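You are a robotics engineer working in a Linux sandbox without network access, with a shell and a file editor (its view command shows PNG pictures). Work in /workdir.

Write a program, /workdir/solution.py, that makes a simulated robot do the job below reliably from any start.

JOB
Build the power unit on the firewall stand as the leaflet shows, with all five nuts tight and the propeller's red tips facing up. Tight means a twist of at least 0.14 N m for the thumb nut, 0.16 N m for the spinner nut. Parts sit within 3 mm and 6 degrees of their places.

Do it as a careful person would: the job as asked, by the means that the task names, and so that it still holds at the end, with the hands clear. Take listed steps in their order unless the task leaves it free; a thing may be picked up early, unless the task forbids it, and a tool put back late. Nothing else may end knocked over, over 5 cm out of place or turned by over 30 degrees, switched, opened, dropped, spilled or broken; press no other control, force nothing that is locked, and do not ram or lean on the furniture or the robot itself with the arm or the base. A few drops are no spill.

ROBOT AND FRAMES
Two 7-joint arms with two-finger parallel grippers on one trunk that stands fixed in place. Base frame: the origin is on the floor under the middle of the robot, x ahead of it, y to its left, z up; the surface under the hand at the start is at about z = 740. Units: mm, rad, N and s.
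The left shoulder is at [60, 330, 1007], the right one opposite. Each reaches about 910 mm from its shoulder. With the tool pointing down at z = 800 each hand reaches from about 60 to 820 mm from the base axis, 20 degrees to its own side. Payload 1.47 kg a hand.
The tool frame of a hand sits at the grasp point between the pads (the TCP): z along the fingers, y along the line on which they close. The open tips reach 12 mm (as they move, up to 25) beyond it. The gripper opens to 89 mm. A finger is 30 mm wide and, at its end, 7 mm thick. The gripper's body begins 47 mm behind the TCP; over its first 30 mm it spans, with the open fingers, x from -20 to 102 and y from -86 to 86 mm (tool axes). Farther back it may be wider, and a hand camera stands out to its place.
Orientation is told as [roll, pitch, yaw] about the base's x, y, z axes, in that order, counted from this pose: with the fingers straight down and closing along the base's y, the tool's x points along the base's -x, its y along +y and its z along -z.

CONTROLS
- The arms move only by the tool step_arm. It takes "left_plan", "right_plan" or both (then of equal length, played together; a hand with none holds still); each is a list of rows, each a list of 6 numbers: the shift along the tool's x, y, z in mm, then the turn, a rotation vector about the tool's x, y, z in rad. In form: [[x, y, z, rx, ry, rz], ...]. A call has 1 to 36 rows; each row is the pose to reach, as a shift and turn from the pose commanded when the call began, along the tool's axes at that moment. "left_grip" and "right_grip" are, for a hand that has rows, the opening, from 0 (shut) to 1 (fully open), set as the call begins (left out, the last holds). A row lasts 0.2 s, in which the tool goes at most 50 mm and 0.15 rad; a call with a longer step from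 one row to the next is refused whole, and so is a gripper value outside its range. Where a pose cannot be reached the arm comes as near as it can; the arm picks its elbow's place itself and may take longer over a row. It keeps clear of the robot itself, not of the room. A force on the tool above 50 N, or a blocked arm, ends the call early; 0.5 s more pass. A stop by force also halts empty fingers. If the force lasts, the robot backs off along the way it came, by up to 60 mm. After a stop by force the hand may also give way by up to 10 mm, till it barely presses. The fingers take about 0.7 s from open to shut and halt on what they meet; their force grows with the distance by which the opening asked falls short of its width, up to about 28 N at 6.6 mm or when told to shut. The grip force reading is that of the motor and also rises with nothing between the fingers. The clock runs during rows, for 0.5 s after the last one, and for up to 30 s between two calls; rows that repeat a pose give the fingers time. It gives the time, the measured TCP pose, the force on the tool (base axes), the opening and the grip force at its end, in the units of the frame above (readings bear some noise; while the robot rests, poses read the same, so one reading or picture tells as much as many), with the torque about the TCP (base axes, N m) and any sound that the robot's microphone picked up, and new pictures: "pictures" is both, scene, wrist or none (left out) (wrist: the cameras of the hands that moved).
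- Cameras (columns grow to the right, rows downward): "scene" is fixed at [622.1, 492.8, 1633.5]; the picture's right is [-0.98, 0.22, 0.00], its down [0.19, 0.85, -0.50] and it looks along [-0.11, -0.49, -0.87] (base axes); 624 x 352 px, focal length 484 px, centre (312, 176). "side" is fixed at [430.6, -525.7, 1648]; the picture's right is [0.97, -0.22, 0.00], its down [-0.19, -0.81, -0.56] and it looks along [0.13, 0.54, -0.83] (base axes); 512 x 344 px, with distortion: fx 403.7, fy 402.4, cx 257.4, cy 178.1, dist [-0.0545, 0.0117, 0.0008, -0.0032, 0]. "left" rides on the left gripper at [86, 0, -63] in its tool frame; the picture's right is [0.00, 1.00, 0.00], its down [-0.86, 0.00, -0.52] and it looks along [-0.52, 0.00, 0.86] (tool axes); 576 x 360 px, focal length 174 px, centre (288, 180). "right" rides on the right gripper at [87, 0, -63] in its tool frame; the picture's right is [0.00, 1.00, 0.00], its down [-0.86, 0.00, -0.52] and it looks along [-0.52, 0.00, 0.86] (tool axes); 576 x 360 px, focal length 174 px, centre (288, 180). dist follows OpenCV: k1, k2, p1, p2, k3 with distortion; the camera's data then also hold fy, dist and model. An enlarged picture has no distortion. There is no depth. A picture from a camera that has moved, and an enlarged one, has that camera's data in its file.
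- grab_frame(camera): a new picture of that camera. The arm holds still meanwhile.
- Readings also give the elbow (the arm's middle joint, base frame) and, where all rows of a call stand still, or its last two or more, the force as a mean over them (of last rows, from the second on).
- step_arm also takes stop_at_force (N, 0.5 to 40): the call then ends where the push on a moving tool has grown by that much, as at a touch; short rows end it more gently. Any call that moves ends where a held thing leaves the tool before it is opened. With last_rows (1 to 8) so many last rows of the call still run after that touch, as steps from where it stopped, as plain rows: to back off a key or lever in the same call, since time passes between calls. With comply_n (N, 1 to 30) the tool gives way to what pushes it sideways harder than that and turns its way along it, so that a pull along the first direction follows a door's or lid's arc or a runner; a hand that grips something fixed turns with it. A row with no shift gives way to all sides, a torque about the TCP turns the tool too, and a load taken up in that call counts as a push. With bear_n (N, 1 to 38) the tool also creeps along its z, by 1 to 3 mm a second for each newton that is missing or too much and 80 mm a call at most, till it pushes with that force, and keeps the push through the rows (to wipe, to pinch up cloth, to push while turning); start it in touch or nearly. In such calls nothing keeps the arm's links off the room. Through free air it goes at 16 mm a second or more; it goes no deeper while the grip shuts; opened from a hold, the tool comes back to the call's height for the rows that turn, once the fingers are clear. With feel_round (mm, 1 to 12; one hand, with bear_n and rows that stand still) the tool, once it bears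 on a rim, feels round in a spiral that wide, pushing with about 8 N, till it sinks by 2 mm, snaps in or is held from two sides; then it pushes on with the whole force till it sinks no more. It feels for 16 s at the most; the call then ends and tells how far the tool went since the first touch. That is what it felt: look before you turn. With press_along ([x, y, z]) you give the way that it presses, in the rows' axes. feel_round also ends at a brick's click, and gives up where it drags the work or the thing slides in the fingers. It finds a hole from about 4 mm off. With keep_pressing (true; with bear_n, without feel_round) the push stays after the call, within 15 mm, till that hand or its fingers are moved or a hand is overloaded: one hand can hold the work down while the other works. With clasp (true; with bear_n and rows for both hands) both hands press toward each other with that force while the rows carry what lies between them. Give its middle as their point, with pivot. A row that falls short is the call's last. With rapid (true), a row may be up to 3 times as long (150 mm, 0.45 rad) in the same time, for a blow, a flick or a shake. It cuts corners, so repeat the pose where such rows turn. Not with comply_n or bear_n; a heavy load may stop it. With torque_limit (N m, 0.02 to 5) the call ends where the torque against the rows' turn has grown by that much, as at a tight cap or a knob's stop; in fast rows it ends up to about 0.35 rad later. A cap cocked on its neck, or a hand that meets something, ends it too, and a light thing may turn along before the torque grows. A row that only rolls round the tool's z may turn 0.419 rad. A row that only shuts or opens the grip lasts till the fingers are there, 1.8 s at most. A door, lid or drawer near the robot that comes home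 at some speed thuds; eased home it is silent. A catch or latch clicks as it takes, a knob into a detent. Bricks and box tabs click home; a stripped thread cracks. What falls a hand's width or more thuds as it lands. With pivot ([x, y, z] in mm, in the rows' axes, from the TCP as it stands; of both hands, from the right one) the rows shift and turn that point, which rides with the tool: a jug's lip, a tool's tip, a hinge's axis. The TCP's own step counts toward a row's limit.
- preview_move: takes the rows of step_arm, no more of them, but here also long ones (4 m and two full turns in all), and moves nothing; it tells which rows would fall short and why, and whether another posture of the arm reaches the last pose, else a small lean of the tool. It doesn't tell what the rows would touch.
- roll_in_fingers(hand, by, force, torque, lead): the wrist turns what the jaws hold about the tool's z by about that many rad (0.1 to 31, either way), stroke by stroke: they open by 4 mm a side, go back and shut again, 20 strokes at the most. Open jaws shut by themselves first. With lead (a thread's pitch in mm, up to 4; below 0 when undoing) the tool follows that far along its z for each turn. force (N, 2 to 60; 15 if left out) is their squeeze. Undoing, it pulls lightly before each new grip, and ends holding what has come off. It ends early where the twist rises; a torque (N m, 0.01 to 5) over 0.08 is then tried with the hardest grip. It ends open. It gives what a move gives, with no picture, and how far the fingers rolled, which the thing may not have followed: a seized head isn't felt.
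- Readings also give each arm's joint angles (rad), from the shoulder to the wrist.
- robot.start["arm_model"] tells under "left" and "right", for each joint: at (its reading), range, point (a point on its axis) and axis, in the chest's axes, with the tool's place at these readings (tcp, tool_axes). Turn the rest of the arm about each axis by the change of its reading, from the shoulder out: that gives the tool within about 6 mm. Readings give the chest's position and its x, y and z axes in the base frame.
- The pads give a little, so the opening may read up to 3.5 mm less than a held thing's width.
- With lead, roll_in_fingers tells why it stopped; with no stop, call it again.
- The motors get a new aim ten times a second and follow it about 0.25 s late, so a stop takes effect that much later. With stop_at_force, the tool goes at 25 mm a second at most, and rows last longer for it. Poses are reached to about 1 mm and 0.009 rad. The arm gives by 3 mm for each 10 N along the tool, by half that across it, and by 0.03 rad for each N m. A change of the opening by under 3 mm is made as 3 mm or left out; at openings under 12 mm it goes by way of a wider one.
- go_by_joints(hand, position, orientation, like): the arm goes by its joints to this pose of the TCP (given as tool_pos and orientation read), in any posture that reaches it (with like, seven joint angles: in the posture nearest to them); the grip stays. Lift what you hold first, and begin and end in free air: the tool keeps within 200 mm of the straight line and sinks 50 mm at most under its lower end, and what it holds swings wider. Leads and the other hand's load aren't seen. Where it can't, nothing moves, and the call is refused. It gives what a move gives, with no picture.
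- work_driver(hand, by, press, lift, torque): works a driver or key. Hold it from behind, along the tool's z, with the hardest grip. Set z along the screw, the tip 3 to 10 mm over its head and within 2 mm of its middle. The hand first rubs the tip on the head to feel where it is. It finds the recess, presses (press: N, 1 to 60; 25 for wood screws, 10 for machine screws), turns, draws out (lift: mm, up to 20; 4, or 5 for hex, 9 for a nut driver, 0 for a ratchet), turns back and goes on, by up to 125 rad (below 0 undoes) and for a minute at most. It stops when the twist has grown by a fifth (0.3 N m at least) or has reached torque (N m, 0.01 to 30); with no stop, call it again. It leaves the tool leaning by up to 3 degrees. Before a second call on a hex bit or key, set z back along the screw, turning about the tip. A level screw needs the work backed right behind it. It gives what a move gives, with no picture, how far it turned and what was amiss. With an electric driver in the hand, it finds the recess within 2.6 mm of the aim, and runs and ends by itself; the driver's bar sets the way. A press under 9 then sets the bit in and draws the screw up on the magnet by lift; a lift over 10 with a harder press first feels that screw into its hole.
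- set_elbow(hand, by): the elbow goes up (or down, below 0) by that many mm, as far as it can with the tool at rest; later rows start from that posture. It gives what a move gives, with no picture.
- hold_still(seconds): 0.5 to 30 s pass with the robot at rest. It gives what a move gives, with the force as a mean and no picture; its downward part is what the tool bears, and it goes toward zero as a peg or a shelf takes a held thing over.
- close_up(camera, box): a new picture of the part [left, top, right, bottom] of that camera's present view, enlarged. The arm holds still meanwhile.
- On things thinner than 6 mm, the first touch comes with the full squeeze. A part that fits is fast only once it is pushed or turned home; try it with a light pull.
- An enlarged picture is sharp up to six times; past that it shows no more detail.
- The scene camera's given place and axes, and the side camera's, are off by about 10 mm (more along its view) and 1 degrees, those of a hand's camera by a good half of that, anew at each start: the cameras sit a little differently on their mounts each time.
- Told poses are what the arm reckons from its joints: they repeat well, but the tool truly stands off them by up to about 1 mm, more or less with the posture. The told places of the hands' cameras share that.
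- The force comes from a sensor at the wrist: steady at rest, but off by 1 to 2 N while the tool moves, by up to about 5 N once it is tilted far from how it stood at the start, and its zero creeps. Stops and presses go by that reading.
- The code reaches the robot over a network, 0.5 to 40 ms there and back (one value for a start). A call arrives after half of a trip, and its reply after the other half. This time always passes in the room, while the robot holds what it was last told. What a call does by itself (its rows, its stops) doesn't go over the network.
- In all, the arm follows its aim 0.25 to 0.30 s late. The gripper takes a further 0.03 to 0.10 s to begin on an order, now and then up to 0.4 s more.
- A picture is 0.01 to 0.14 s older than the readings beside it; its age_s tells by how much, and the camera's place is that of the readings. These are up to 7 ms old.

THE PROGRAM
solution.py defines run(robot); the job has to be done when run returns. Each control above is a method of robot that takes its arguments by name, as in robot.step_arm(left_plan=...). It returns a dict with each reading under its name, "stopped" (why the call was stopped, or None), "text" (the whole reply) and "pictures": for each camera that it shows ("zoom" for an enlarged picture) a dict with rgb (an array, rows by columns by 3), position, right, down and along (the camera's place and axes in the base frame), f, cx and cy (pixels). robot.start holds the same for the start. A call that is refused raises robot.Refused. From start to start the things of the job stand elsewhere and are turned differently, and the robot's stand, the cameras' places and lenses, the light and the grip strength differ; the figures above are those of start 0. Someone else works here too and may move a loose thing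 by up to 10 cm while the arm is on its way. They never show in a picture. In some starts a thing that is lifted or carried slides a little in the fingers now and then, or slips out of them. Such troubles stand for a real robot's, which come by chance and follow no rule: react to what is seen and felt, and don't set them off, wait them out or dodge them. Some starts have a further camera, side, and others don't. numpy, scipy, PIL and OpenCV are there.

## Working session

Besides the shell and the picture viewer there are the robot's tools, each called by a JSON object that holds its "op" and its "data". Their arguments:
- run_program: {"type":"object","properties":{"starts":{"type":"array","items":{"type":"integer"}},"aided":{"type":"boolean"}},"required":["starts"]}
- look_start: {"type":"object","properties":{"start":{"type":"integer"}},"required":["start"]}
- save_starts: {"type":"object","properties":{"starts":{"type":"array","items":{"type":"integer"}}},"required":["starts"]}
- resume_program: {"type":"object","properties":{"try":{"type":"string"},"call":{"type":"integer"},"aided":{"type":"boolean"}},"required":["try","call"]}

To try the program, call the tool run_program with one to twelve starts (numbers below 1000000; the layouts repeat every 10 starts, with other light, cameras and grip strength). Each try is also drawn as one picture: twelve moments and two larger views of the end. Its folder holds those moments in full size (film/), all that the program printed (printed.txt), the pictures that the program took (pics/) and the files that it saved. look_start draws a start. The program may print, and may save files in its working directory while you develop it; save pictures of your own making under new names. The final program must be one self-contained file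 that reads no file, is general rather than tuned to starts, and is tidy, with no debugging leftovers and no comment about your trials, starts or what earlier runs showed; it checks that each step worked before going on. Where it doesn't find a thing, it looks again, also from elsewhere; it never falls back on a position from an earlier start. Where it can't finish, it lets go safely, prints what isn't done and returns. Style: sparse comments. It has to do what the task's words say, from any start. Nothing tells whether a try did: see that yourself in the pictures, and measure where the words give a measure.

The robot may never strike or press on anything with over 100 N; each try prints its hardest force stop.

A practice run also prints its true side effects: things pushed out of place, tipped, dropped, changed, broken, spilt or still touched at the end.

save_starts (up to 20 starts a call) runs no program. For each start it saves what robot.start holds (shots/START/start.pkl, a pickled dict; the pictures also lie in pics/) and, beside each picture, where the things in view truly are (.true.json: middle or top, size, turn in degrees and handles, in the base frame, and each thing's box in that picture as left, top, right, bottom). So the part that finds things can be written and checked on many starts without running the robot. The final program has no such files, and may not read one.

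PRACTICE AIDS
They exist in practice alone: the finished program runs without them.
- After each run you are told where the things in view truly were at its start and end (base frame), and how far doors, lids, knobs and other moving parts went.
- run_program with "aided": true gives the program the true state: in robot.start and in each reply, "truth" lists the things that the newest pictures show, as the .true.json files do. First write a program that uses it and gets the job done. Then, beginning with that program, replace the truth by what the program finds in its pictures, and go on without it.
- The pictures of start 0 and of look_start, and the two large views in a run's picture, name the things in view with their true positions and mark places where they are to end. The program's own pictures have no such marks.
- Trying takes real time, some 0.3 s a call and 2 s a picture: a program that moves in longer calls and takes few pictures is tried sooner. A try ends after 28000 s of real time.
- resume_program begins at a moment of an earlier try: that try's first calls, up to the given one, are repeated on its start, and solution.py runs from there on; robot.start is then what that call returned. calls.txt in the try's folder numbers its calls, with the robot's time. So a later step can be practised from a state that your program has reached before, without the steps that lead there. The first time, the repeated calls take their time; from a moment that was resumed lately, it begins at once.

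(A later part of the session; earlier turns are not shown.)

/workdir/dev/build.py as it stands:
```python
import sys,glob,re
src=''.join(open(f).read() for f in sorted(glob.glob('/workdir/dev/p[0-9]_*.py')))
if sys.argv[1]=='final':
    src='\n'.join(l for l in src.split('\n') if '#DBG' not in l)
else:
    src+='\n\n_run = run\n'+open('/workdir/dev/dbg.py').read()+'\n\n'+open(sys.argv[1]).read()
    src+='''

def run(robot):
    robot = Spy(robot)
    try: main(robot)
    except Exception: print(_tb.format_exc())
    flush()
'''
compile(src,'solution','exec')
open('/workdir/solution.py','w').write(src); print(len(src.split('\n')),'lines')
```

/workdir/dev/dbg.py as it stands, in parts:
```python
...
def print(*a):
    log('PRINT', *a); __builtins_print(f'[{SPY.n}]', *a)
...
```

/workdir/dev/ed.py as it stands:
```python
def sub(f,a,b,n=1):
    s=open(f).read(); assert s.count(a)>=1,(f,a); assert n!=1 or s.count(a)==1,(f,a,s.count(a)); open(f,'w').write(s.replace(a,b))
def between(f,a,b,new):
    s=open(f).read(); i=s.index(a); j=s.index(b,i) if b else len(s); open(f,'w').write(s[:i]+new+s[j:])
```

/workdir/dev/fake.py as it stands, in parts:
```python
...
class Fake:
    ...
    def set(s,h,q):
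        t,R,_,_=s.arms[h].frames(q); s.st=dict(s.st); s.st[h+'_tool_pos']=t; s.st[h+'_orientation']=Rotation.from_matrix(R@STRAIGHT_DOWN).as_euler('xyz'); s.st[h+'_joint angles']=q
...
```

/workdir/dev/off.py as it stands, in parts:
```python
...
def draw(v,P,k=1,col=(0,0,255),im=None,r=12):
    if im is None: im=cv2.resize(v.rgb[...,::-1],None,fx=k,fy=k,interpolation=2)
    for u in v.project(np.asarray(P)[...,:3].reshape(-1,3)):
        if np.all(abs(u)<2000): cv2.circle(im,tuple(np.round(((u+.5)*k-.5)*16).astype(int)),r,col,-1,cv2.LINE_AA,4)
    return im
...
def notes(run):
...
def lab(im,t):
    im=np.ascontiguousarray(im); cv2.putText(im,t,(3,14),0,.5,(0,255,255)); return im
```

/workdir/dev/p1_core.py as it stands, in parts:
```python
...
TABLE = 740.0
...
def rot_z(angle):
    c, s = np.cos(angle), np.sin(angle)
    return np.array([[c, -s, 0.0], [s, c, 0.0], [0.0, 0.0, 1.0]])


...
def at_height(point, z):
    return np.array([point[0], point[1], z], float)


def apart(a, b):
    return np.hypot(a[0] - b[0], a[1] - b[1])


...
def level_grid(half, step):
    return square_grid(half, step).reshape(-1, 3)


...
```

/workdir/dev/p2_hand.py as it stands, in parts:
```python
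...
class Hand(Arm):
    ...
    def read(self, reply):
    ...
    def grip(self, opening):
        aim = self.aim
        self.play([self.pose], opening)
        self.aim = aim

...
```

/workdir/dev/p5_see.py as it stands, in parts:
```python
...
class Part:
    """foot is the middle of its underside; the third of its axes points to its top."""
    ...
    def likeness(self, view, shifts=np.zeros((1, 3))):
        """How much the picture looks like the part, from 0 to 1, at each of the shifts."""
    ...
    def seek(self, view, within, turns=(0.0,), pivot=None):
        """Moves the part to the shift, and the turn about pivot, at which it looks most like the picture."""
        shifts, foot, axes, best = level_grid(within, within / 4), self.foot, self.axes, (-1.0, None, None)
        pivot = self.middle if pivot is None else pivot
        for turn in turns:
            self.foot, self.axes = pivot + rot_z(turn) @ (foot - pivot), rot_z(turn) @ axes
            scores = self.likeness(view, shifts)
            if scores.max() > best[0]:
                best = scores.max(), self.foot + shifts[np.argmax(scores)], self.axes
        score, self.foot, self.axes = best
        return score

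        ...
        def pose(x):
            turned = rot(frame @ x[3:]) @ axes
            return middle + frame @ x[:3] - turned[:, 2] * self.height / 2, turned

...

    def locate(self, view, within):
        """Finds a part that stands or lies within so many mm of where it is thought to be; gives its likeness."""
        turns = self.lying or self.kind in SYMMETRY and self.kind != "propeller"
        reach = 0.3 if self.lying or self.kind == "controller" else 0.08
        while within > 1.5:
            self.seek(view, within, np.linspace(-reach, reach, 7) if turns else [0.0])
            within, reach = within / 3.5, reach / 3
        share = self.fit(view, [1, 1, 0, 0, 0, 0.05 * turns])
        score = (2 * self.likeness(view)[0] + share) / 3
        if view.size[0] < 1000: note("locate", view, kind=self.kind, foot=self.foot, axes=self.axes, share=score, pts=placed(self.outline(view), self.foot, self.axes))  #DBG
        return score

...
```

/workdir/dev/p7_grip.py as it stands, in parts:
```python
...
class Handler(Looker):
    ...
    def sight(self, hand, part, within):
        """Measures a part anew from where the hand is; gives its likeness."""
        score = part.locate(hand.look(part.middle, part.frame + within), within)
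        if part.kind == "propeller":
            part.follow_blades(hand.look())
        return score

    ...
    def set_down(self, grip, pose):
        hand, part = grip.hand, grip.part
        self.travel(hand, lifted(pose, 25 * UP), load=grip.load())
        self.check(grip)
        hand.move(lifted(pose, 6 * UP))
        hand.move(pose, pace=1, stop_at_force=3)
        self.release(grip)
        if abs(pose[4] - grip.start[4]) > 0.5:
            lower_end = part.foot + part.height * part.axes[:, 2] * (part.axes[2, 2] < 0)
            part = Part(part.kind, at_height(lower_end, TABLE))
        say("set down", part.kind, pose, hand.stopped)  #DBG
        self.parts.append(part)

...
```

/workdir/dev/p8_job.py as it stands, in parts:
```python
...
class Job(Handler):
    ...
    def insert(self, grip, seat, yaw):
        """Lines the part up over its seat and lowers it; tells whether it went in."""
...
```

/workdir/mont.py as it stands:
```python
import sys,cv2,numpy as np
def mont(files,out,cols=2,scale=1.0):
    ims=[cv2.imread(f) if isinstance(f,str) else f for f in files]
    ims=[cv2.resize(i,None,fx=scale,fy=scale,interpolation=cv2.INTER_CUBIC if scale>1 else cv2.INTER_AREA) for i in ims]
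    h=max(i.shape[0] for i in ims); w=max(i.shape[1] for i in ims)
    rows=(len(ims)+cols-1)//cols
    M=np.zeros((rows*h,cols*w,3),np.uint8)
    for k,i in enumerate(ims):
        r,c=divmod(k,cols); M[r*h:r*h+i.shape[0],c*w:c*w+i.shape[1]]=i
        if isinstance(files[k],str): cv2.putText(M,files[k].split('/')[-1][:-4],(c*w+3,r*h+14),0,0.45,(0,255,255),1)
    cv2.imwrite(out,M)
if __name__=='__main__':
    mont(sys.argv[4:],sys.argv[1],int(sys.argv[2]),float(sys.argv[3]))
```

View /tmp/v.png

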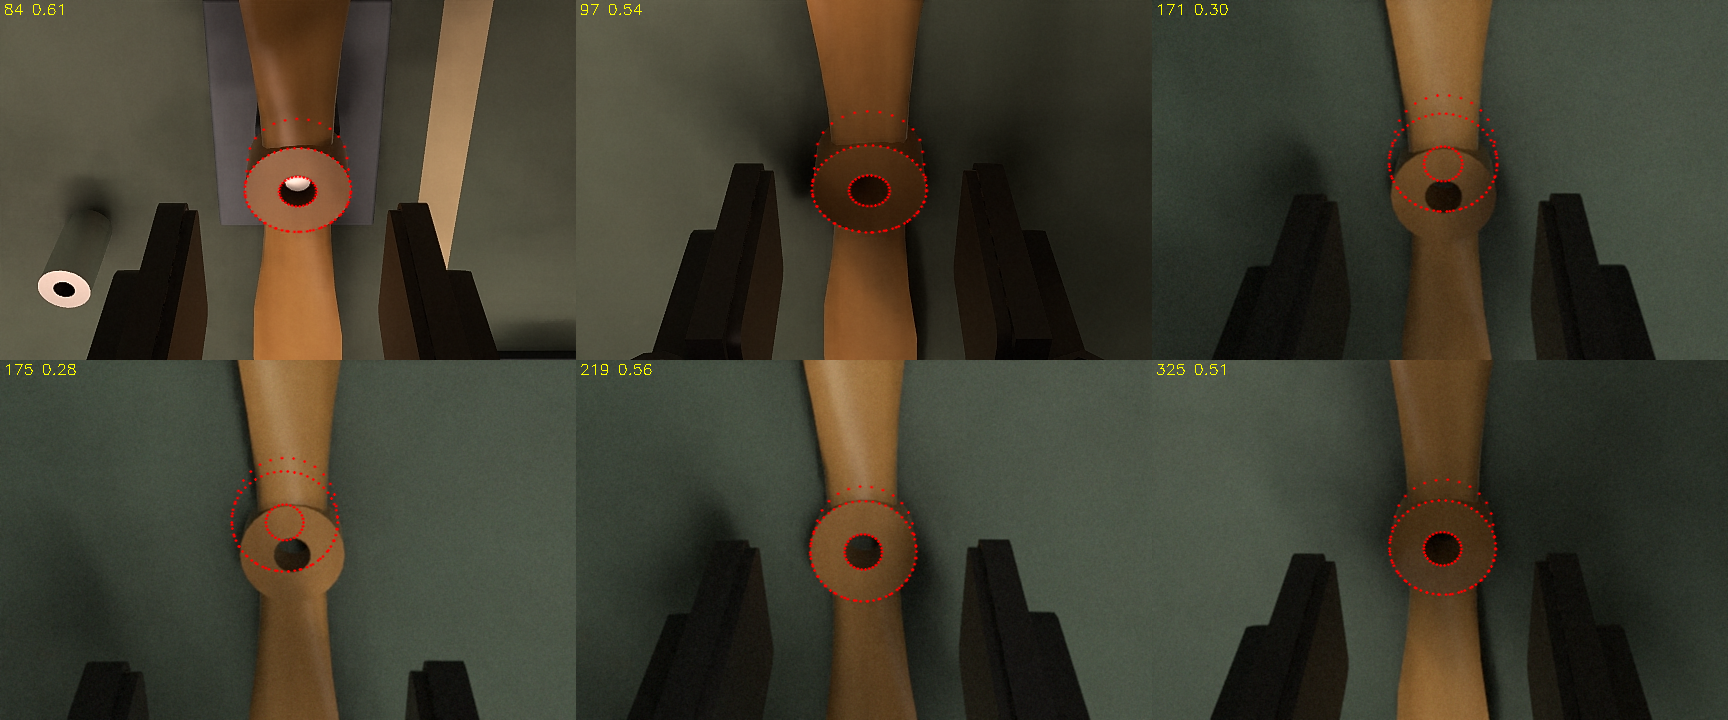

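```bash
cd /workdir/dev; cat > t_loc.py <<'EOF'
exec(open("off.py").read())
import collections,time
exec(open(sys.argv[1]).read()) if os.path.exists(sys.argv[1]) else None
runs=[os.path.basename(r) for r in sys.argv[2:]]
g=np.random.default_rng(0); R=collections.defaultdict(list); t0=time.time()
KINDS=os.environ.get('KINDS')
for run in runs:
    for d in notes(run):
        if d['tag']!='locate' or d['share']<0.42 or KINDS and d['kind'] not in KINDS: continue
        key=d['kind']+('L' if d['axes'][2,2]<.7 else '')+('@' if d['foot'][2]>780 else '')
        w=4 if '@' in key else 10
        for k in range(int(os.environ.get('N',3))):
            p=Part(d['kind'],d['foot']+np.r_[g.uniform(-.5,.5,2)*w,0]); p.axes=d['axes']
            s=p.locate(d['v'],w); R[key].append((apart(p.foot,d['foot']),s,run,d['n']))
for k in sorted(R):
    e=np.array([r[:2] for r in R[k]]); bad=e[:,0]>1.2
    print(f'{k:12s} n {len(e):4d} bad {bad.sum():3d} bad&accepted {(bad&(e[:,1]>.4)).sum():3d} low {(~bad&(e[:,1]<.4)).sum():3d} p5 {np.percentile(e[~bad,1],5):.2f}',[(round(r[0],1),round(r[1],2),r[2][-2:],r[3]) for r in R[k] if r[0]>1.2][:6])
print(time.time()-t0)
EOF
OMP_NUM_THREADS=1 python3 t_loc.py none ../runs/017_start7[1-57-9] ../runs/017_start8? ../runs/019_* 2>&1 | sed 's/np.float64//g'
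```

```text
controller   n   60 bad   0 bad&accepted   0 low   0 p5 0.77 []
controller@  n   30 bad   0 bad&accepted   0 low   0 p5 0.81 []
cowl         n   57 bad   5 bad&accepted   2 low   0 p5 0.49 [((6.6), (0.4), '78', 756), ((7.3), (0.37), '86', 811), ((2.1), (0.47), '90', 167), ((2.0), (0.47), '90', 167), ((3.3), (0.39), '96', 224)]
cowl@        n   30 bad   0 bad&accepted   0 low   0 p5 0.48 []
driver       n   33 bad   0 bad&accepted   0 low   0 p5 0.64 []
driver@      n   36 bad   5 bad&accepted   5 low   0 p5 0.51 [((4.6), (0.6), '71', 773), ((4.6), (0.6), '71', 773), ((4.0), (0.49), '86', 843), ((4.0), (0.5), '86', 843), ((4.1), (0.46), '86', 843)]
motor        n   57 bad   0 bad&accepted   0 low   0 p5 0.57 []
motor@       n   30 bad   0 bad&accepted   0 low   0 p5 0.63 []
nut          n  120 bad   0 bad&accepted   0 low   0 p5 0.72 []
nutL         n   15 bad   2 bad&accepted   2 low   0 p5 0.67 [((1.3), (0.66), '82', 663), ((1.3), (0.66), '82', 663)]
propeller    n   66 bad  13 bad&accepted   0 low   0 p5 0.50 [((15.8), (0.19), '72', 889), ((7.9), (0.24), '73', 830), ((7.8), (0.24), '75', 729), ((7.8), (0.26), '77', 817), ((8.1), (0.28), '89', 97), ((7.8), (0.3), '89', 97)]
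propeller@   n   30 bad   0 bad&accepted   0 low   0 p5 0.49 []
spinner      n   30 bad   6 bad&accepted   6 low   0 p5 0.50 [((2.0), (0.45), '72', 945), ((2.2), (0.45), '72', 945), ((1.8), (0.63), '73', 883), ((6.1), (0.5), '74', 813), ((1.7), (0.51), '75', 786), ((1.3), (0.48), '75', 786)]
spinnerL     n   36 bad   2 bad&accepted   2 low   0 p5 0.67 [((4.2), (0.53), '77', 857), ((4.2), (0.54), '77', 857)]
standoff     n  132 bad   1 bad&accepted   0 low   0 p5 0.57 [((13.4), (0.21), '86', 119)]
standoff@    n  120 bad   2 bad&accepted   0 low   0 p5 0.53 [((4.5), (0.3), '72', 183), ((5.3), (0.33), '82', 117)]
washer       n   69 bad   0 bad&accepted   0 low   0 p5 0.57 []
washer@      n   30 bad   0 bad&accepted   0 low   0 p5 0.69 []
23.782389163970947
```

```bash
cd /workdir/dev; cat > /tmp/vb.py <<'EOF'
def seek(self, view, within, turns=(0.0,), pivot=None):
        shifts, foot, axes, best = level_grid(within, within / DIV), self.foot, self.axes, (-1.0, None, None)
        pivot = self.middle if pivot is None else pivot
        for turn in turns:
            self.foot, self.axes = pivot + rot_z(turn) @ (foot - pivot), rot_z(turn) @ axes
            scores = self.likeness(view, shifts)
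            if scores.max() > best[0]:
                best = scores.max(), self.foot + shifts[np.argmax(scores)], self.axes
        score, self.foot, self.axes = best
        return score
Part.seek=seek; DIV=int(os.environ.get('DIV',8))
EOF
for D in 8 12; do (DIV=$D OMP_NUM_THREADS=1 python3 t_loc.py /tmp/vb.py ../runs/017_start7[1-57-9] ../runs/017_start8? ../runs/019_* 2>&1 | sed 's/np.float64//g' > /tmp/o$D.txt) & done; wait; cat /tmp/o8.txt /tmp/o12.txt
```

```text
controller   n   60 bad   0 bad&accepted   0 low   0 p5 0.77 []
controller@  n   30 bad   0 bad&accepted   0 low   0 p5 0.81 []
cowl         n   57 bad   5 bad&accepted   5 low   0 p5 0.49 [((2.4), (0.46), '89', 217), ((2.5), (0.46), '89', 217), ((2.0), (0.46), '90', 167), ((2.0), (0.47), '90', 167), ((2.2), (0.46), '90', 167)]
cowl@        n   30 bad   0 bad&accepted   0 low   0 p5 0.47 []
driver       n   33 bad   0 bad&accepted   0 low   0 p5 0.64 []
driver@      n   36 bad   5 bad&accepted   5 low   0 p5 0.51 [((4.6), (0.6), '71', 773), ((4.6), (0.6), '71', 773), ((4.0), (0.49), '86', 843), ((4.0), (0.5), '86', 843), ((4.0), (0.49), '86', 843)]
motor        n   57 bad   0 bad&accepted   0 low   0 p5 0.57 []
motor@       n   30 bad   0 bad&accepted   0 low   0 p5 0.63 []
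nut          n  120 bad   0 bad&accepted   0 low   0 p5 0.72 []
nutL         n   15 bad   0 bad&accepted   0 low   0 p5 0.68 []
propeller    n   66 bad   0 bad&accepted   0 low   0 p5 0.50 []
propeller@   n   30 bad   0 bad&accepted   0 low   0 p5 0.49 []
spinner      n   30 bad   6 bad&accepted   6 low   0 p5 0.51 [((2.2), (0.45), '72', 945), ((2.2), (0.45), '72', 945), ((2.5), (0.42), '72', 945), ((1.7), (0.51), '75', 786), ((1.7), (0.52), '75', 786), ((1.6), (0.52), '86', 924)]
spinnerL     n   36 bad   0 bad&accepted   0 low   0 p5 0.46 []
standoff     n  132 bad   0 bad&accepted   0 low   0 p5 0.57 []
standoff@    n  120 bad   0 bad&accepted   0 low   0 p5 0.52 []
washer       n   69 bad   0 bad&accepted   0 low   0 p5 0.57 []
washer@      n   30 bad   0 bad&accepted   0 low   0 p5 0.69 []
41.1762969493866
controller   n   60 bad   0 bad&accepted   0 low   0 p5 0.77 []
controller@  n   30 bad   0 bad&accepted   0 low   0 p5 0.81 []
cowl         n   57 bad   5 bad&accepted   5 low   0 p5 0.49 [((2.4), (0.45), '89', 217), ((2.4), (0.46), '89', 217), ((2.0), (0.47), '90', 167), ((2.0), (0.47), '90', 167), ((2.0), (0.47), '90', 167)]
cowl@        n   30 bad   0 bad&accepted   0 low   0 p5 0.48 []
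driver       n   33 bad   0 bad&accepted   0 low   0 p5 0.64 []
driver@      n   36 bad   5 bad&accepted   5 low   0 p5 0.51 [((4.6), (0.6), '71', 773), ((4.6), (0.6), '71', 773), ((4.0), (0.49), '86', 843), ((2.5), (0.47), '86', 843), ((4.0), (0.5), '86', 843)]
motor        n   57 bad   0 bad&accepted   0 low   0 p5 0.57 []
motor@       n   30 bad   0 bad&accepted   0 low   0 p5 0.63 []
nut          n  120 bad   0 bad&accepted   0 low   0 p5 0.73 []
nutL         n   15 bad   1 bad&accepted   1 low   0 p5 0.69 [((1.3), (0.8), '82', 663)]
propeller    n   66 bad   0 bad&accepted   0 low   0 p5 0.50 []
propeller@   n   30 bad   0 bad&accepted   0 low   0 p5 0.49 []
spinner      n   30 bad   4 bad&accepted   4 low   0 p5 0.47 [((2.0), (0.45), '72', 945), ((1.7), (0.52), '75', 786), ((1.7), (0.51), '75', 786), ((2.9), (0.61), '75', 786)]
spinnerL     n   36 bad   0 bad&accepted   0 low   0 p5 0.44 []
standoff     n  132 bad   0 bad&accepted   0 low   0 p5 0.57 []
standoff@    n  120 bad   0 bad&accepted   0 low   0 p5 0.53 []
washer       n   69 bad   0 bad&accepted   0 low   0 p5 0.57 []
washer@      n   30 bad   0 bad&accepted   0 low   0 p5 0.69 []
66.39133810997009
```

```bash
cd /workdir/dev; python3 - <<'EOF'
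from ed import *
sub('p5_see.py','''    def seek(self, view, within, turns=(0.0,), pivot=None):''','''    def seek(self, view, within, turns, pivot=None, steps=4):''')
sub('p5_see.py','level_grid(within, within / 4), self.foot','level_grid(within, within / steps), self.foot')
sub('p5_see.py','    def locate(self, view, within):','    def locate(self, view, within, steps=4):')
sub('p5_see.py','np.linspace(-reach, reach, 7) if turns else [0.0])','np.linspace(-reach, reach, 7) if turns else [0.0], steps=steps)')
sub('p7_grip.py','part.frame + within), within)','part.frame + within), within, steps=8)')
sub('p7_grip.py','''        if abs(pose[4] - grip.start[4]) > 0.5:
            lower_end = part.foot + part.height * part.axes[:, 2] * (part.axes[2, 2] < 0)
            part = Part(part.kind, at_height(lower_end, TABLE))
''','''        if abs(part.axes[2, 2]) > 0.7:
            lower_end = part.foot + part.height * part.axes[:, 2] * (part.axes[2, 2] < 0)
            part = Part(part.kind, at_height(lower_end, TABLE), part.yaw)
''')
EOF
sed -i "s/s=p.locate(d\['v'\],w)/s=p.locate(d['v'],w,8)/" t_loc.py
cat > /tmp/v.py <<'EOF'
import sys; sys.path.insert(0,'/workdir/dev')
from off import *
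ims=[]
for run,lo,hi in (('017_start71',773,780),('017_start86',843,850),('017_start72',945,945),('017_start75',786,786),('017_start86',924,924),('019_start90',167,167),('019_start89',217,217)):
    for d in notes(run):
        if d['tag']=='locate' and lo<=d['n']<=hi: ims.append(lab(draw(d['v'],d['pts']),f"{run} {d['n']} {d['share']:.2f}"))
mont(ims,'/tmp/v.png',3)
EOF
python3 /tmp/v.py; grep -h 'sits driver' ../runs/01[67]_*/log.txt
```

```text
[957 1712s] sits driver [ 0.53  0.36 -0.  ] -0.0 0.69 ERR [-1.2  1.2  0. ] t0
[1353 2364s] sits driver [ 0.61 -0.15 -0.  ] 0.0 0.56 ERR [-1.9  0.3  0. ] t0
[1005 1800s] sits driver [0.7  0.37 0.  ] -0.0 0.65 ERR [-1.5 -1.8  0. ] t0
[1044 1796s] sits driver [-2.86  3.97 -0.  ] -0.0 0.45 ERR [-0.7 -0.7  0. ] t0
[1047 1799s] sits driver [ 0.31  0.56 -0.  ] -0.0 0.55 ERR [-0.7 -0.7  0. ] t0
[870 1571s] sits driver [ 0.47 -0.15  0.  ] -0.0 0.68 ERR [0.2 1.4 0. ] t0
[773 1426s] sits driver [-3.86  3.1   0.  ] 0.0 0.44 ERR [ 0.2 -0.5  0. ] t0
[776 1429s] sits driver [-0.31 -0.54 -0.  ] -0.0 0.51 ERR [ 0.2 -0.5  0. ] t0
[883 1783s] sits driver [ 0.43 -0.17 -0.  ] -0.0 0.58 ERR [ 0.4 -0.1  0. ] t0
[826 1722s] sits driver [ 0.13 -0.39  0.  ] -0.0 0.66 ERR [1.  1.4 0. ] t0
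[755 1604s] sits driver [0.12 0.23 0.  ] 0.0 0.65 ERR [-0.8  1.3  0. ] t0
[725 1394s] sits driver [ 0.7   0.63 -0.  ] 0.0 0.69 ERR [-1.3 -2.1  0. ] t0
[811 1716s] sits driver [-0.56  0.33  0.  ] 0.0 0.6 ERR [-0.3  1.   0. ] t0
[789 1500s] sits driver [ 1.08  0.31 -0.  ] 0.0 0.67 ERR [-0.9  1.2  0. ] t0
[678 1344s] sits driver [ 0.25 -0.16  0.  ] 0.0 0.66 ERR [ 0.7 -0.8  0. ] t0
[829 1772s] sits driver [-0.89  4.31  0.  ] 0.0 0.32 ERR [0.8 0.9 0. ] t0
[832 1776s] sits driver [-0.27 -1.   -0.  ] -0.0 0.55 ERR [0.8 0.9 0. ] t0
[843 1545s] sits driver [-3.13  3.6  -0.  ] 0.0 0.47 ERR [-0.8  0.7  0. ] t0
[846 1547s] sits driver [ 0.4  -0.03 -0.  ] 0.0 0.54 ERR [-0.8  0.7  0. ] t0
```

View /tmp/v.png

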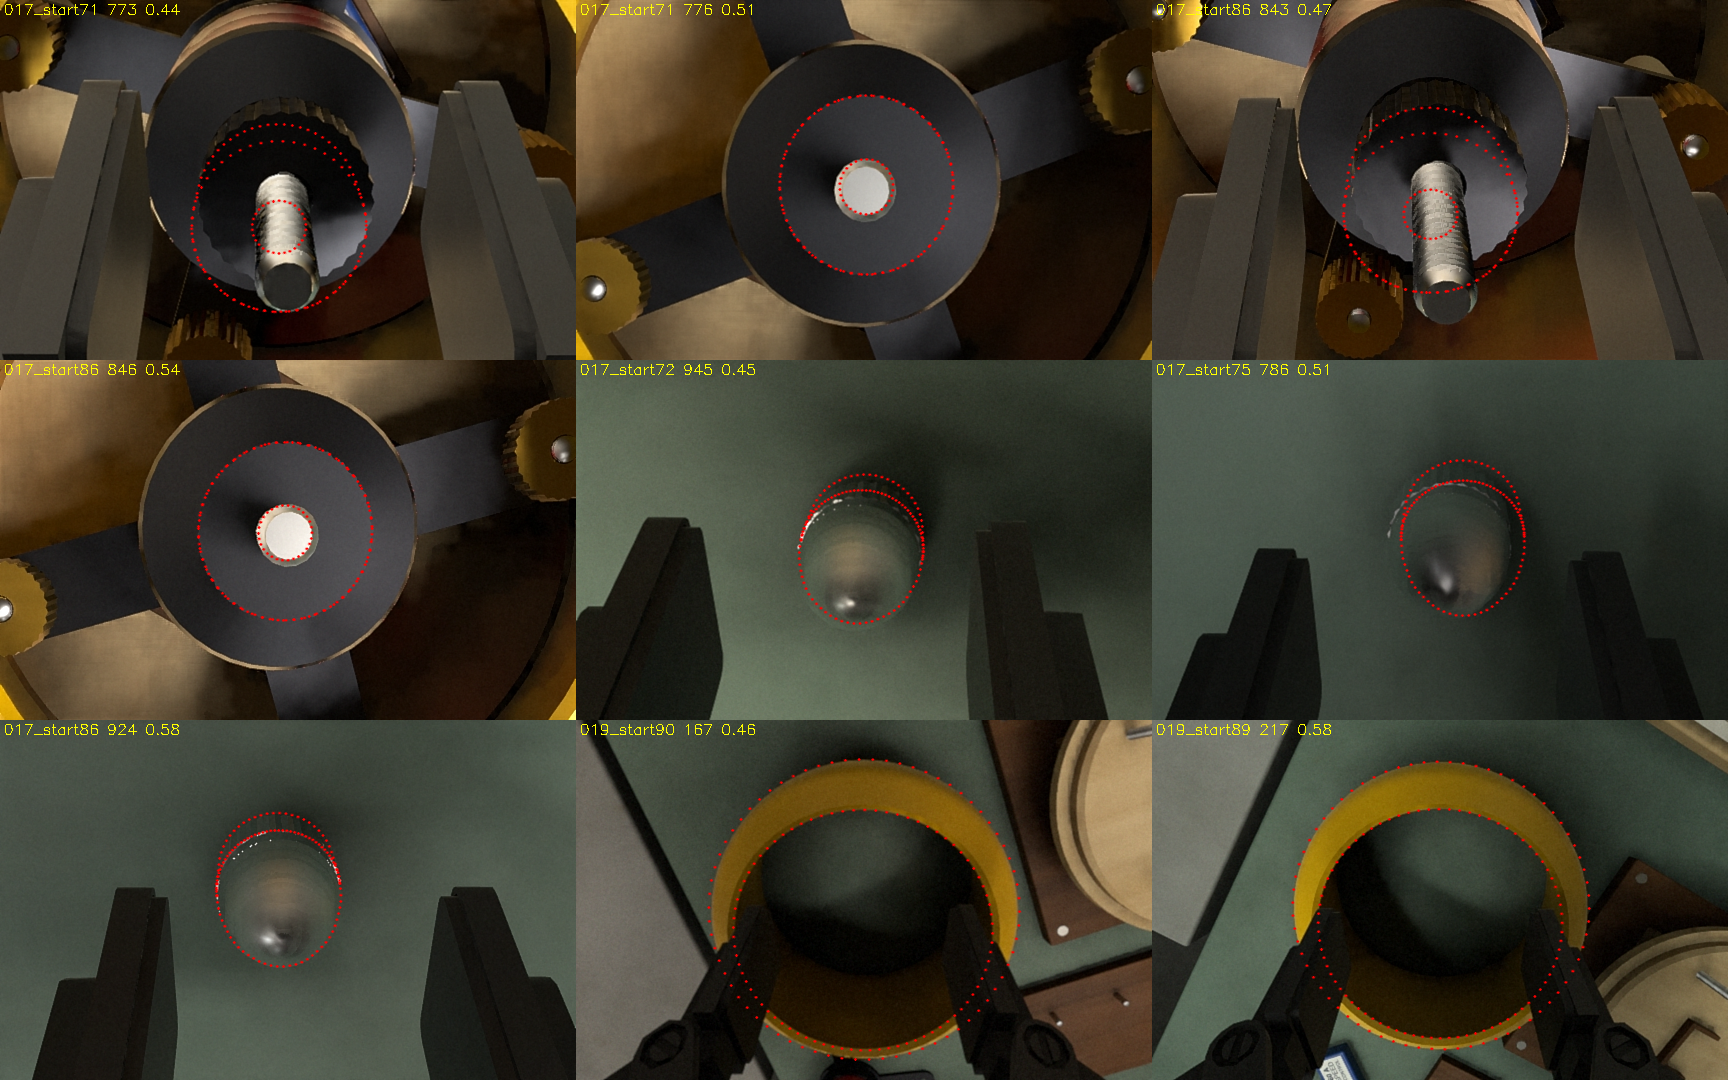

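```bash
cd /workdir/dev; (OMP_NUM_THREADS=1 python3 t_fake.py 0 2 > /tmp/f1.txt 2>&1 & OMP_NUM_THREADS=1 python3 t_fake.py 7 6,740,50 > /tmp/f2.txt 2>&1; wait); cat /tmp/f1.txt /tmp/f2.txt | grep -o 'LAYOUT.*\|^\[[0-9]*\] [A-Za-z].*\|PRINT.*\|< make room [a-z]*\|< set down [a-z]*\|SHORT\|Traceback\|time [0-9]*' | cut -c1-150 | tr '\n' ' ' | sed 's/LAYOUT/\nLAYOUT/g'; python3 build.py final; awk 'length>120{print FILENAME": "FNR": "length}' ../solution.py; python3 - <<'EOF'
import ast,builtins,symtable
s=open('/workdir/solution.py').read()
top=symtable.symtable(s,'s','exec'); G={x.get_name() for x in top.get_symbols() if x.is_assigned() or x.is_imported() or x.is_namespace()}
used=set()
def walk(t):
    for x in t.get_symbols():
        if x.is_global() and x.is_referenced():
            used.add(x.get_name())
            if x.get_name() not in G and not hasattr(builtins,x.get_name()): print('undefined',x.get_name(),t.get_name())
        elif t.get_type()=='function' and x.is_local() and x.is_assigned() and not x.is_referenced() and x.get_name()!='_' and not any(x.get_name() in c.get_identifiers() for c in t.get_children()): print('unused local',x.get_name(),t.get_name())
    for c in t.get_children(): walk(c)
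walk(top); print('unused globals',G-used)
import re
for m in re.findall(r'    def (\w+)',s):
    if len(re.findall(r'\.'+m+r'\b',s))==0 and not m.startswith('__'): print('unused method',m)
EOF
free -m
```

```text
LAYOUT 0 (690, 0) < set down nut < set down spinner time 40 
LAYOUT 2 (740, 0) < set down nut < set down nut < set down spinner time 36 
LAYOUT 7 (690, -50) < set down nut < set down spinner < set down spinner time 39 
LAYOUT 6 [740, 50] < set down propeller < set down spinner < set down spinner time 34 1714 lines
unused local tcp play
unused local axes play
unused local width panorama
unused local height panorama
unused local y panorama
unused local scale spot_stand
unused local flat points
unused local corners convex_body
undefined self top
unused local low righting_grips
unused local solids feasible
unused local way_out feasible
unused local span ways_down
unused local cramped plan_relay
unused local low plan_stroke
unused globals {'run', 'convex_body', 'NUT_Z'}
unused method misfit
unused method model
unused method misfit
unused method painted
unused method gap
               total        used        free      shared  buff/cache   available
Mem:            3984         376        3204          13         637        3607
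Swap:              0           0           0
```

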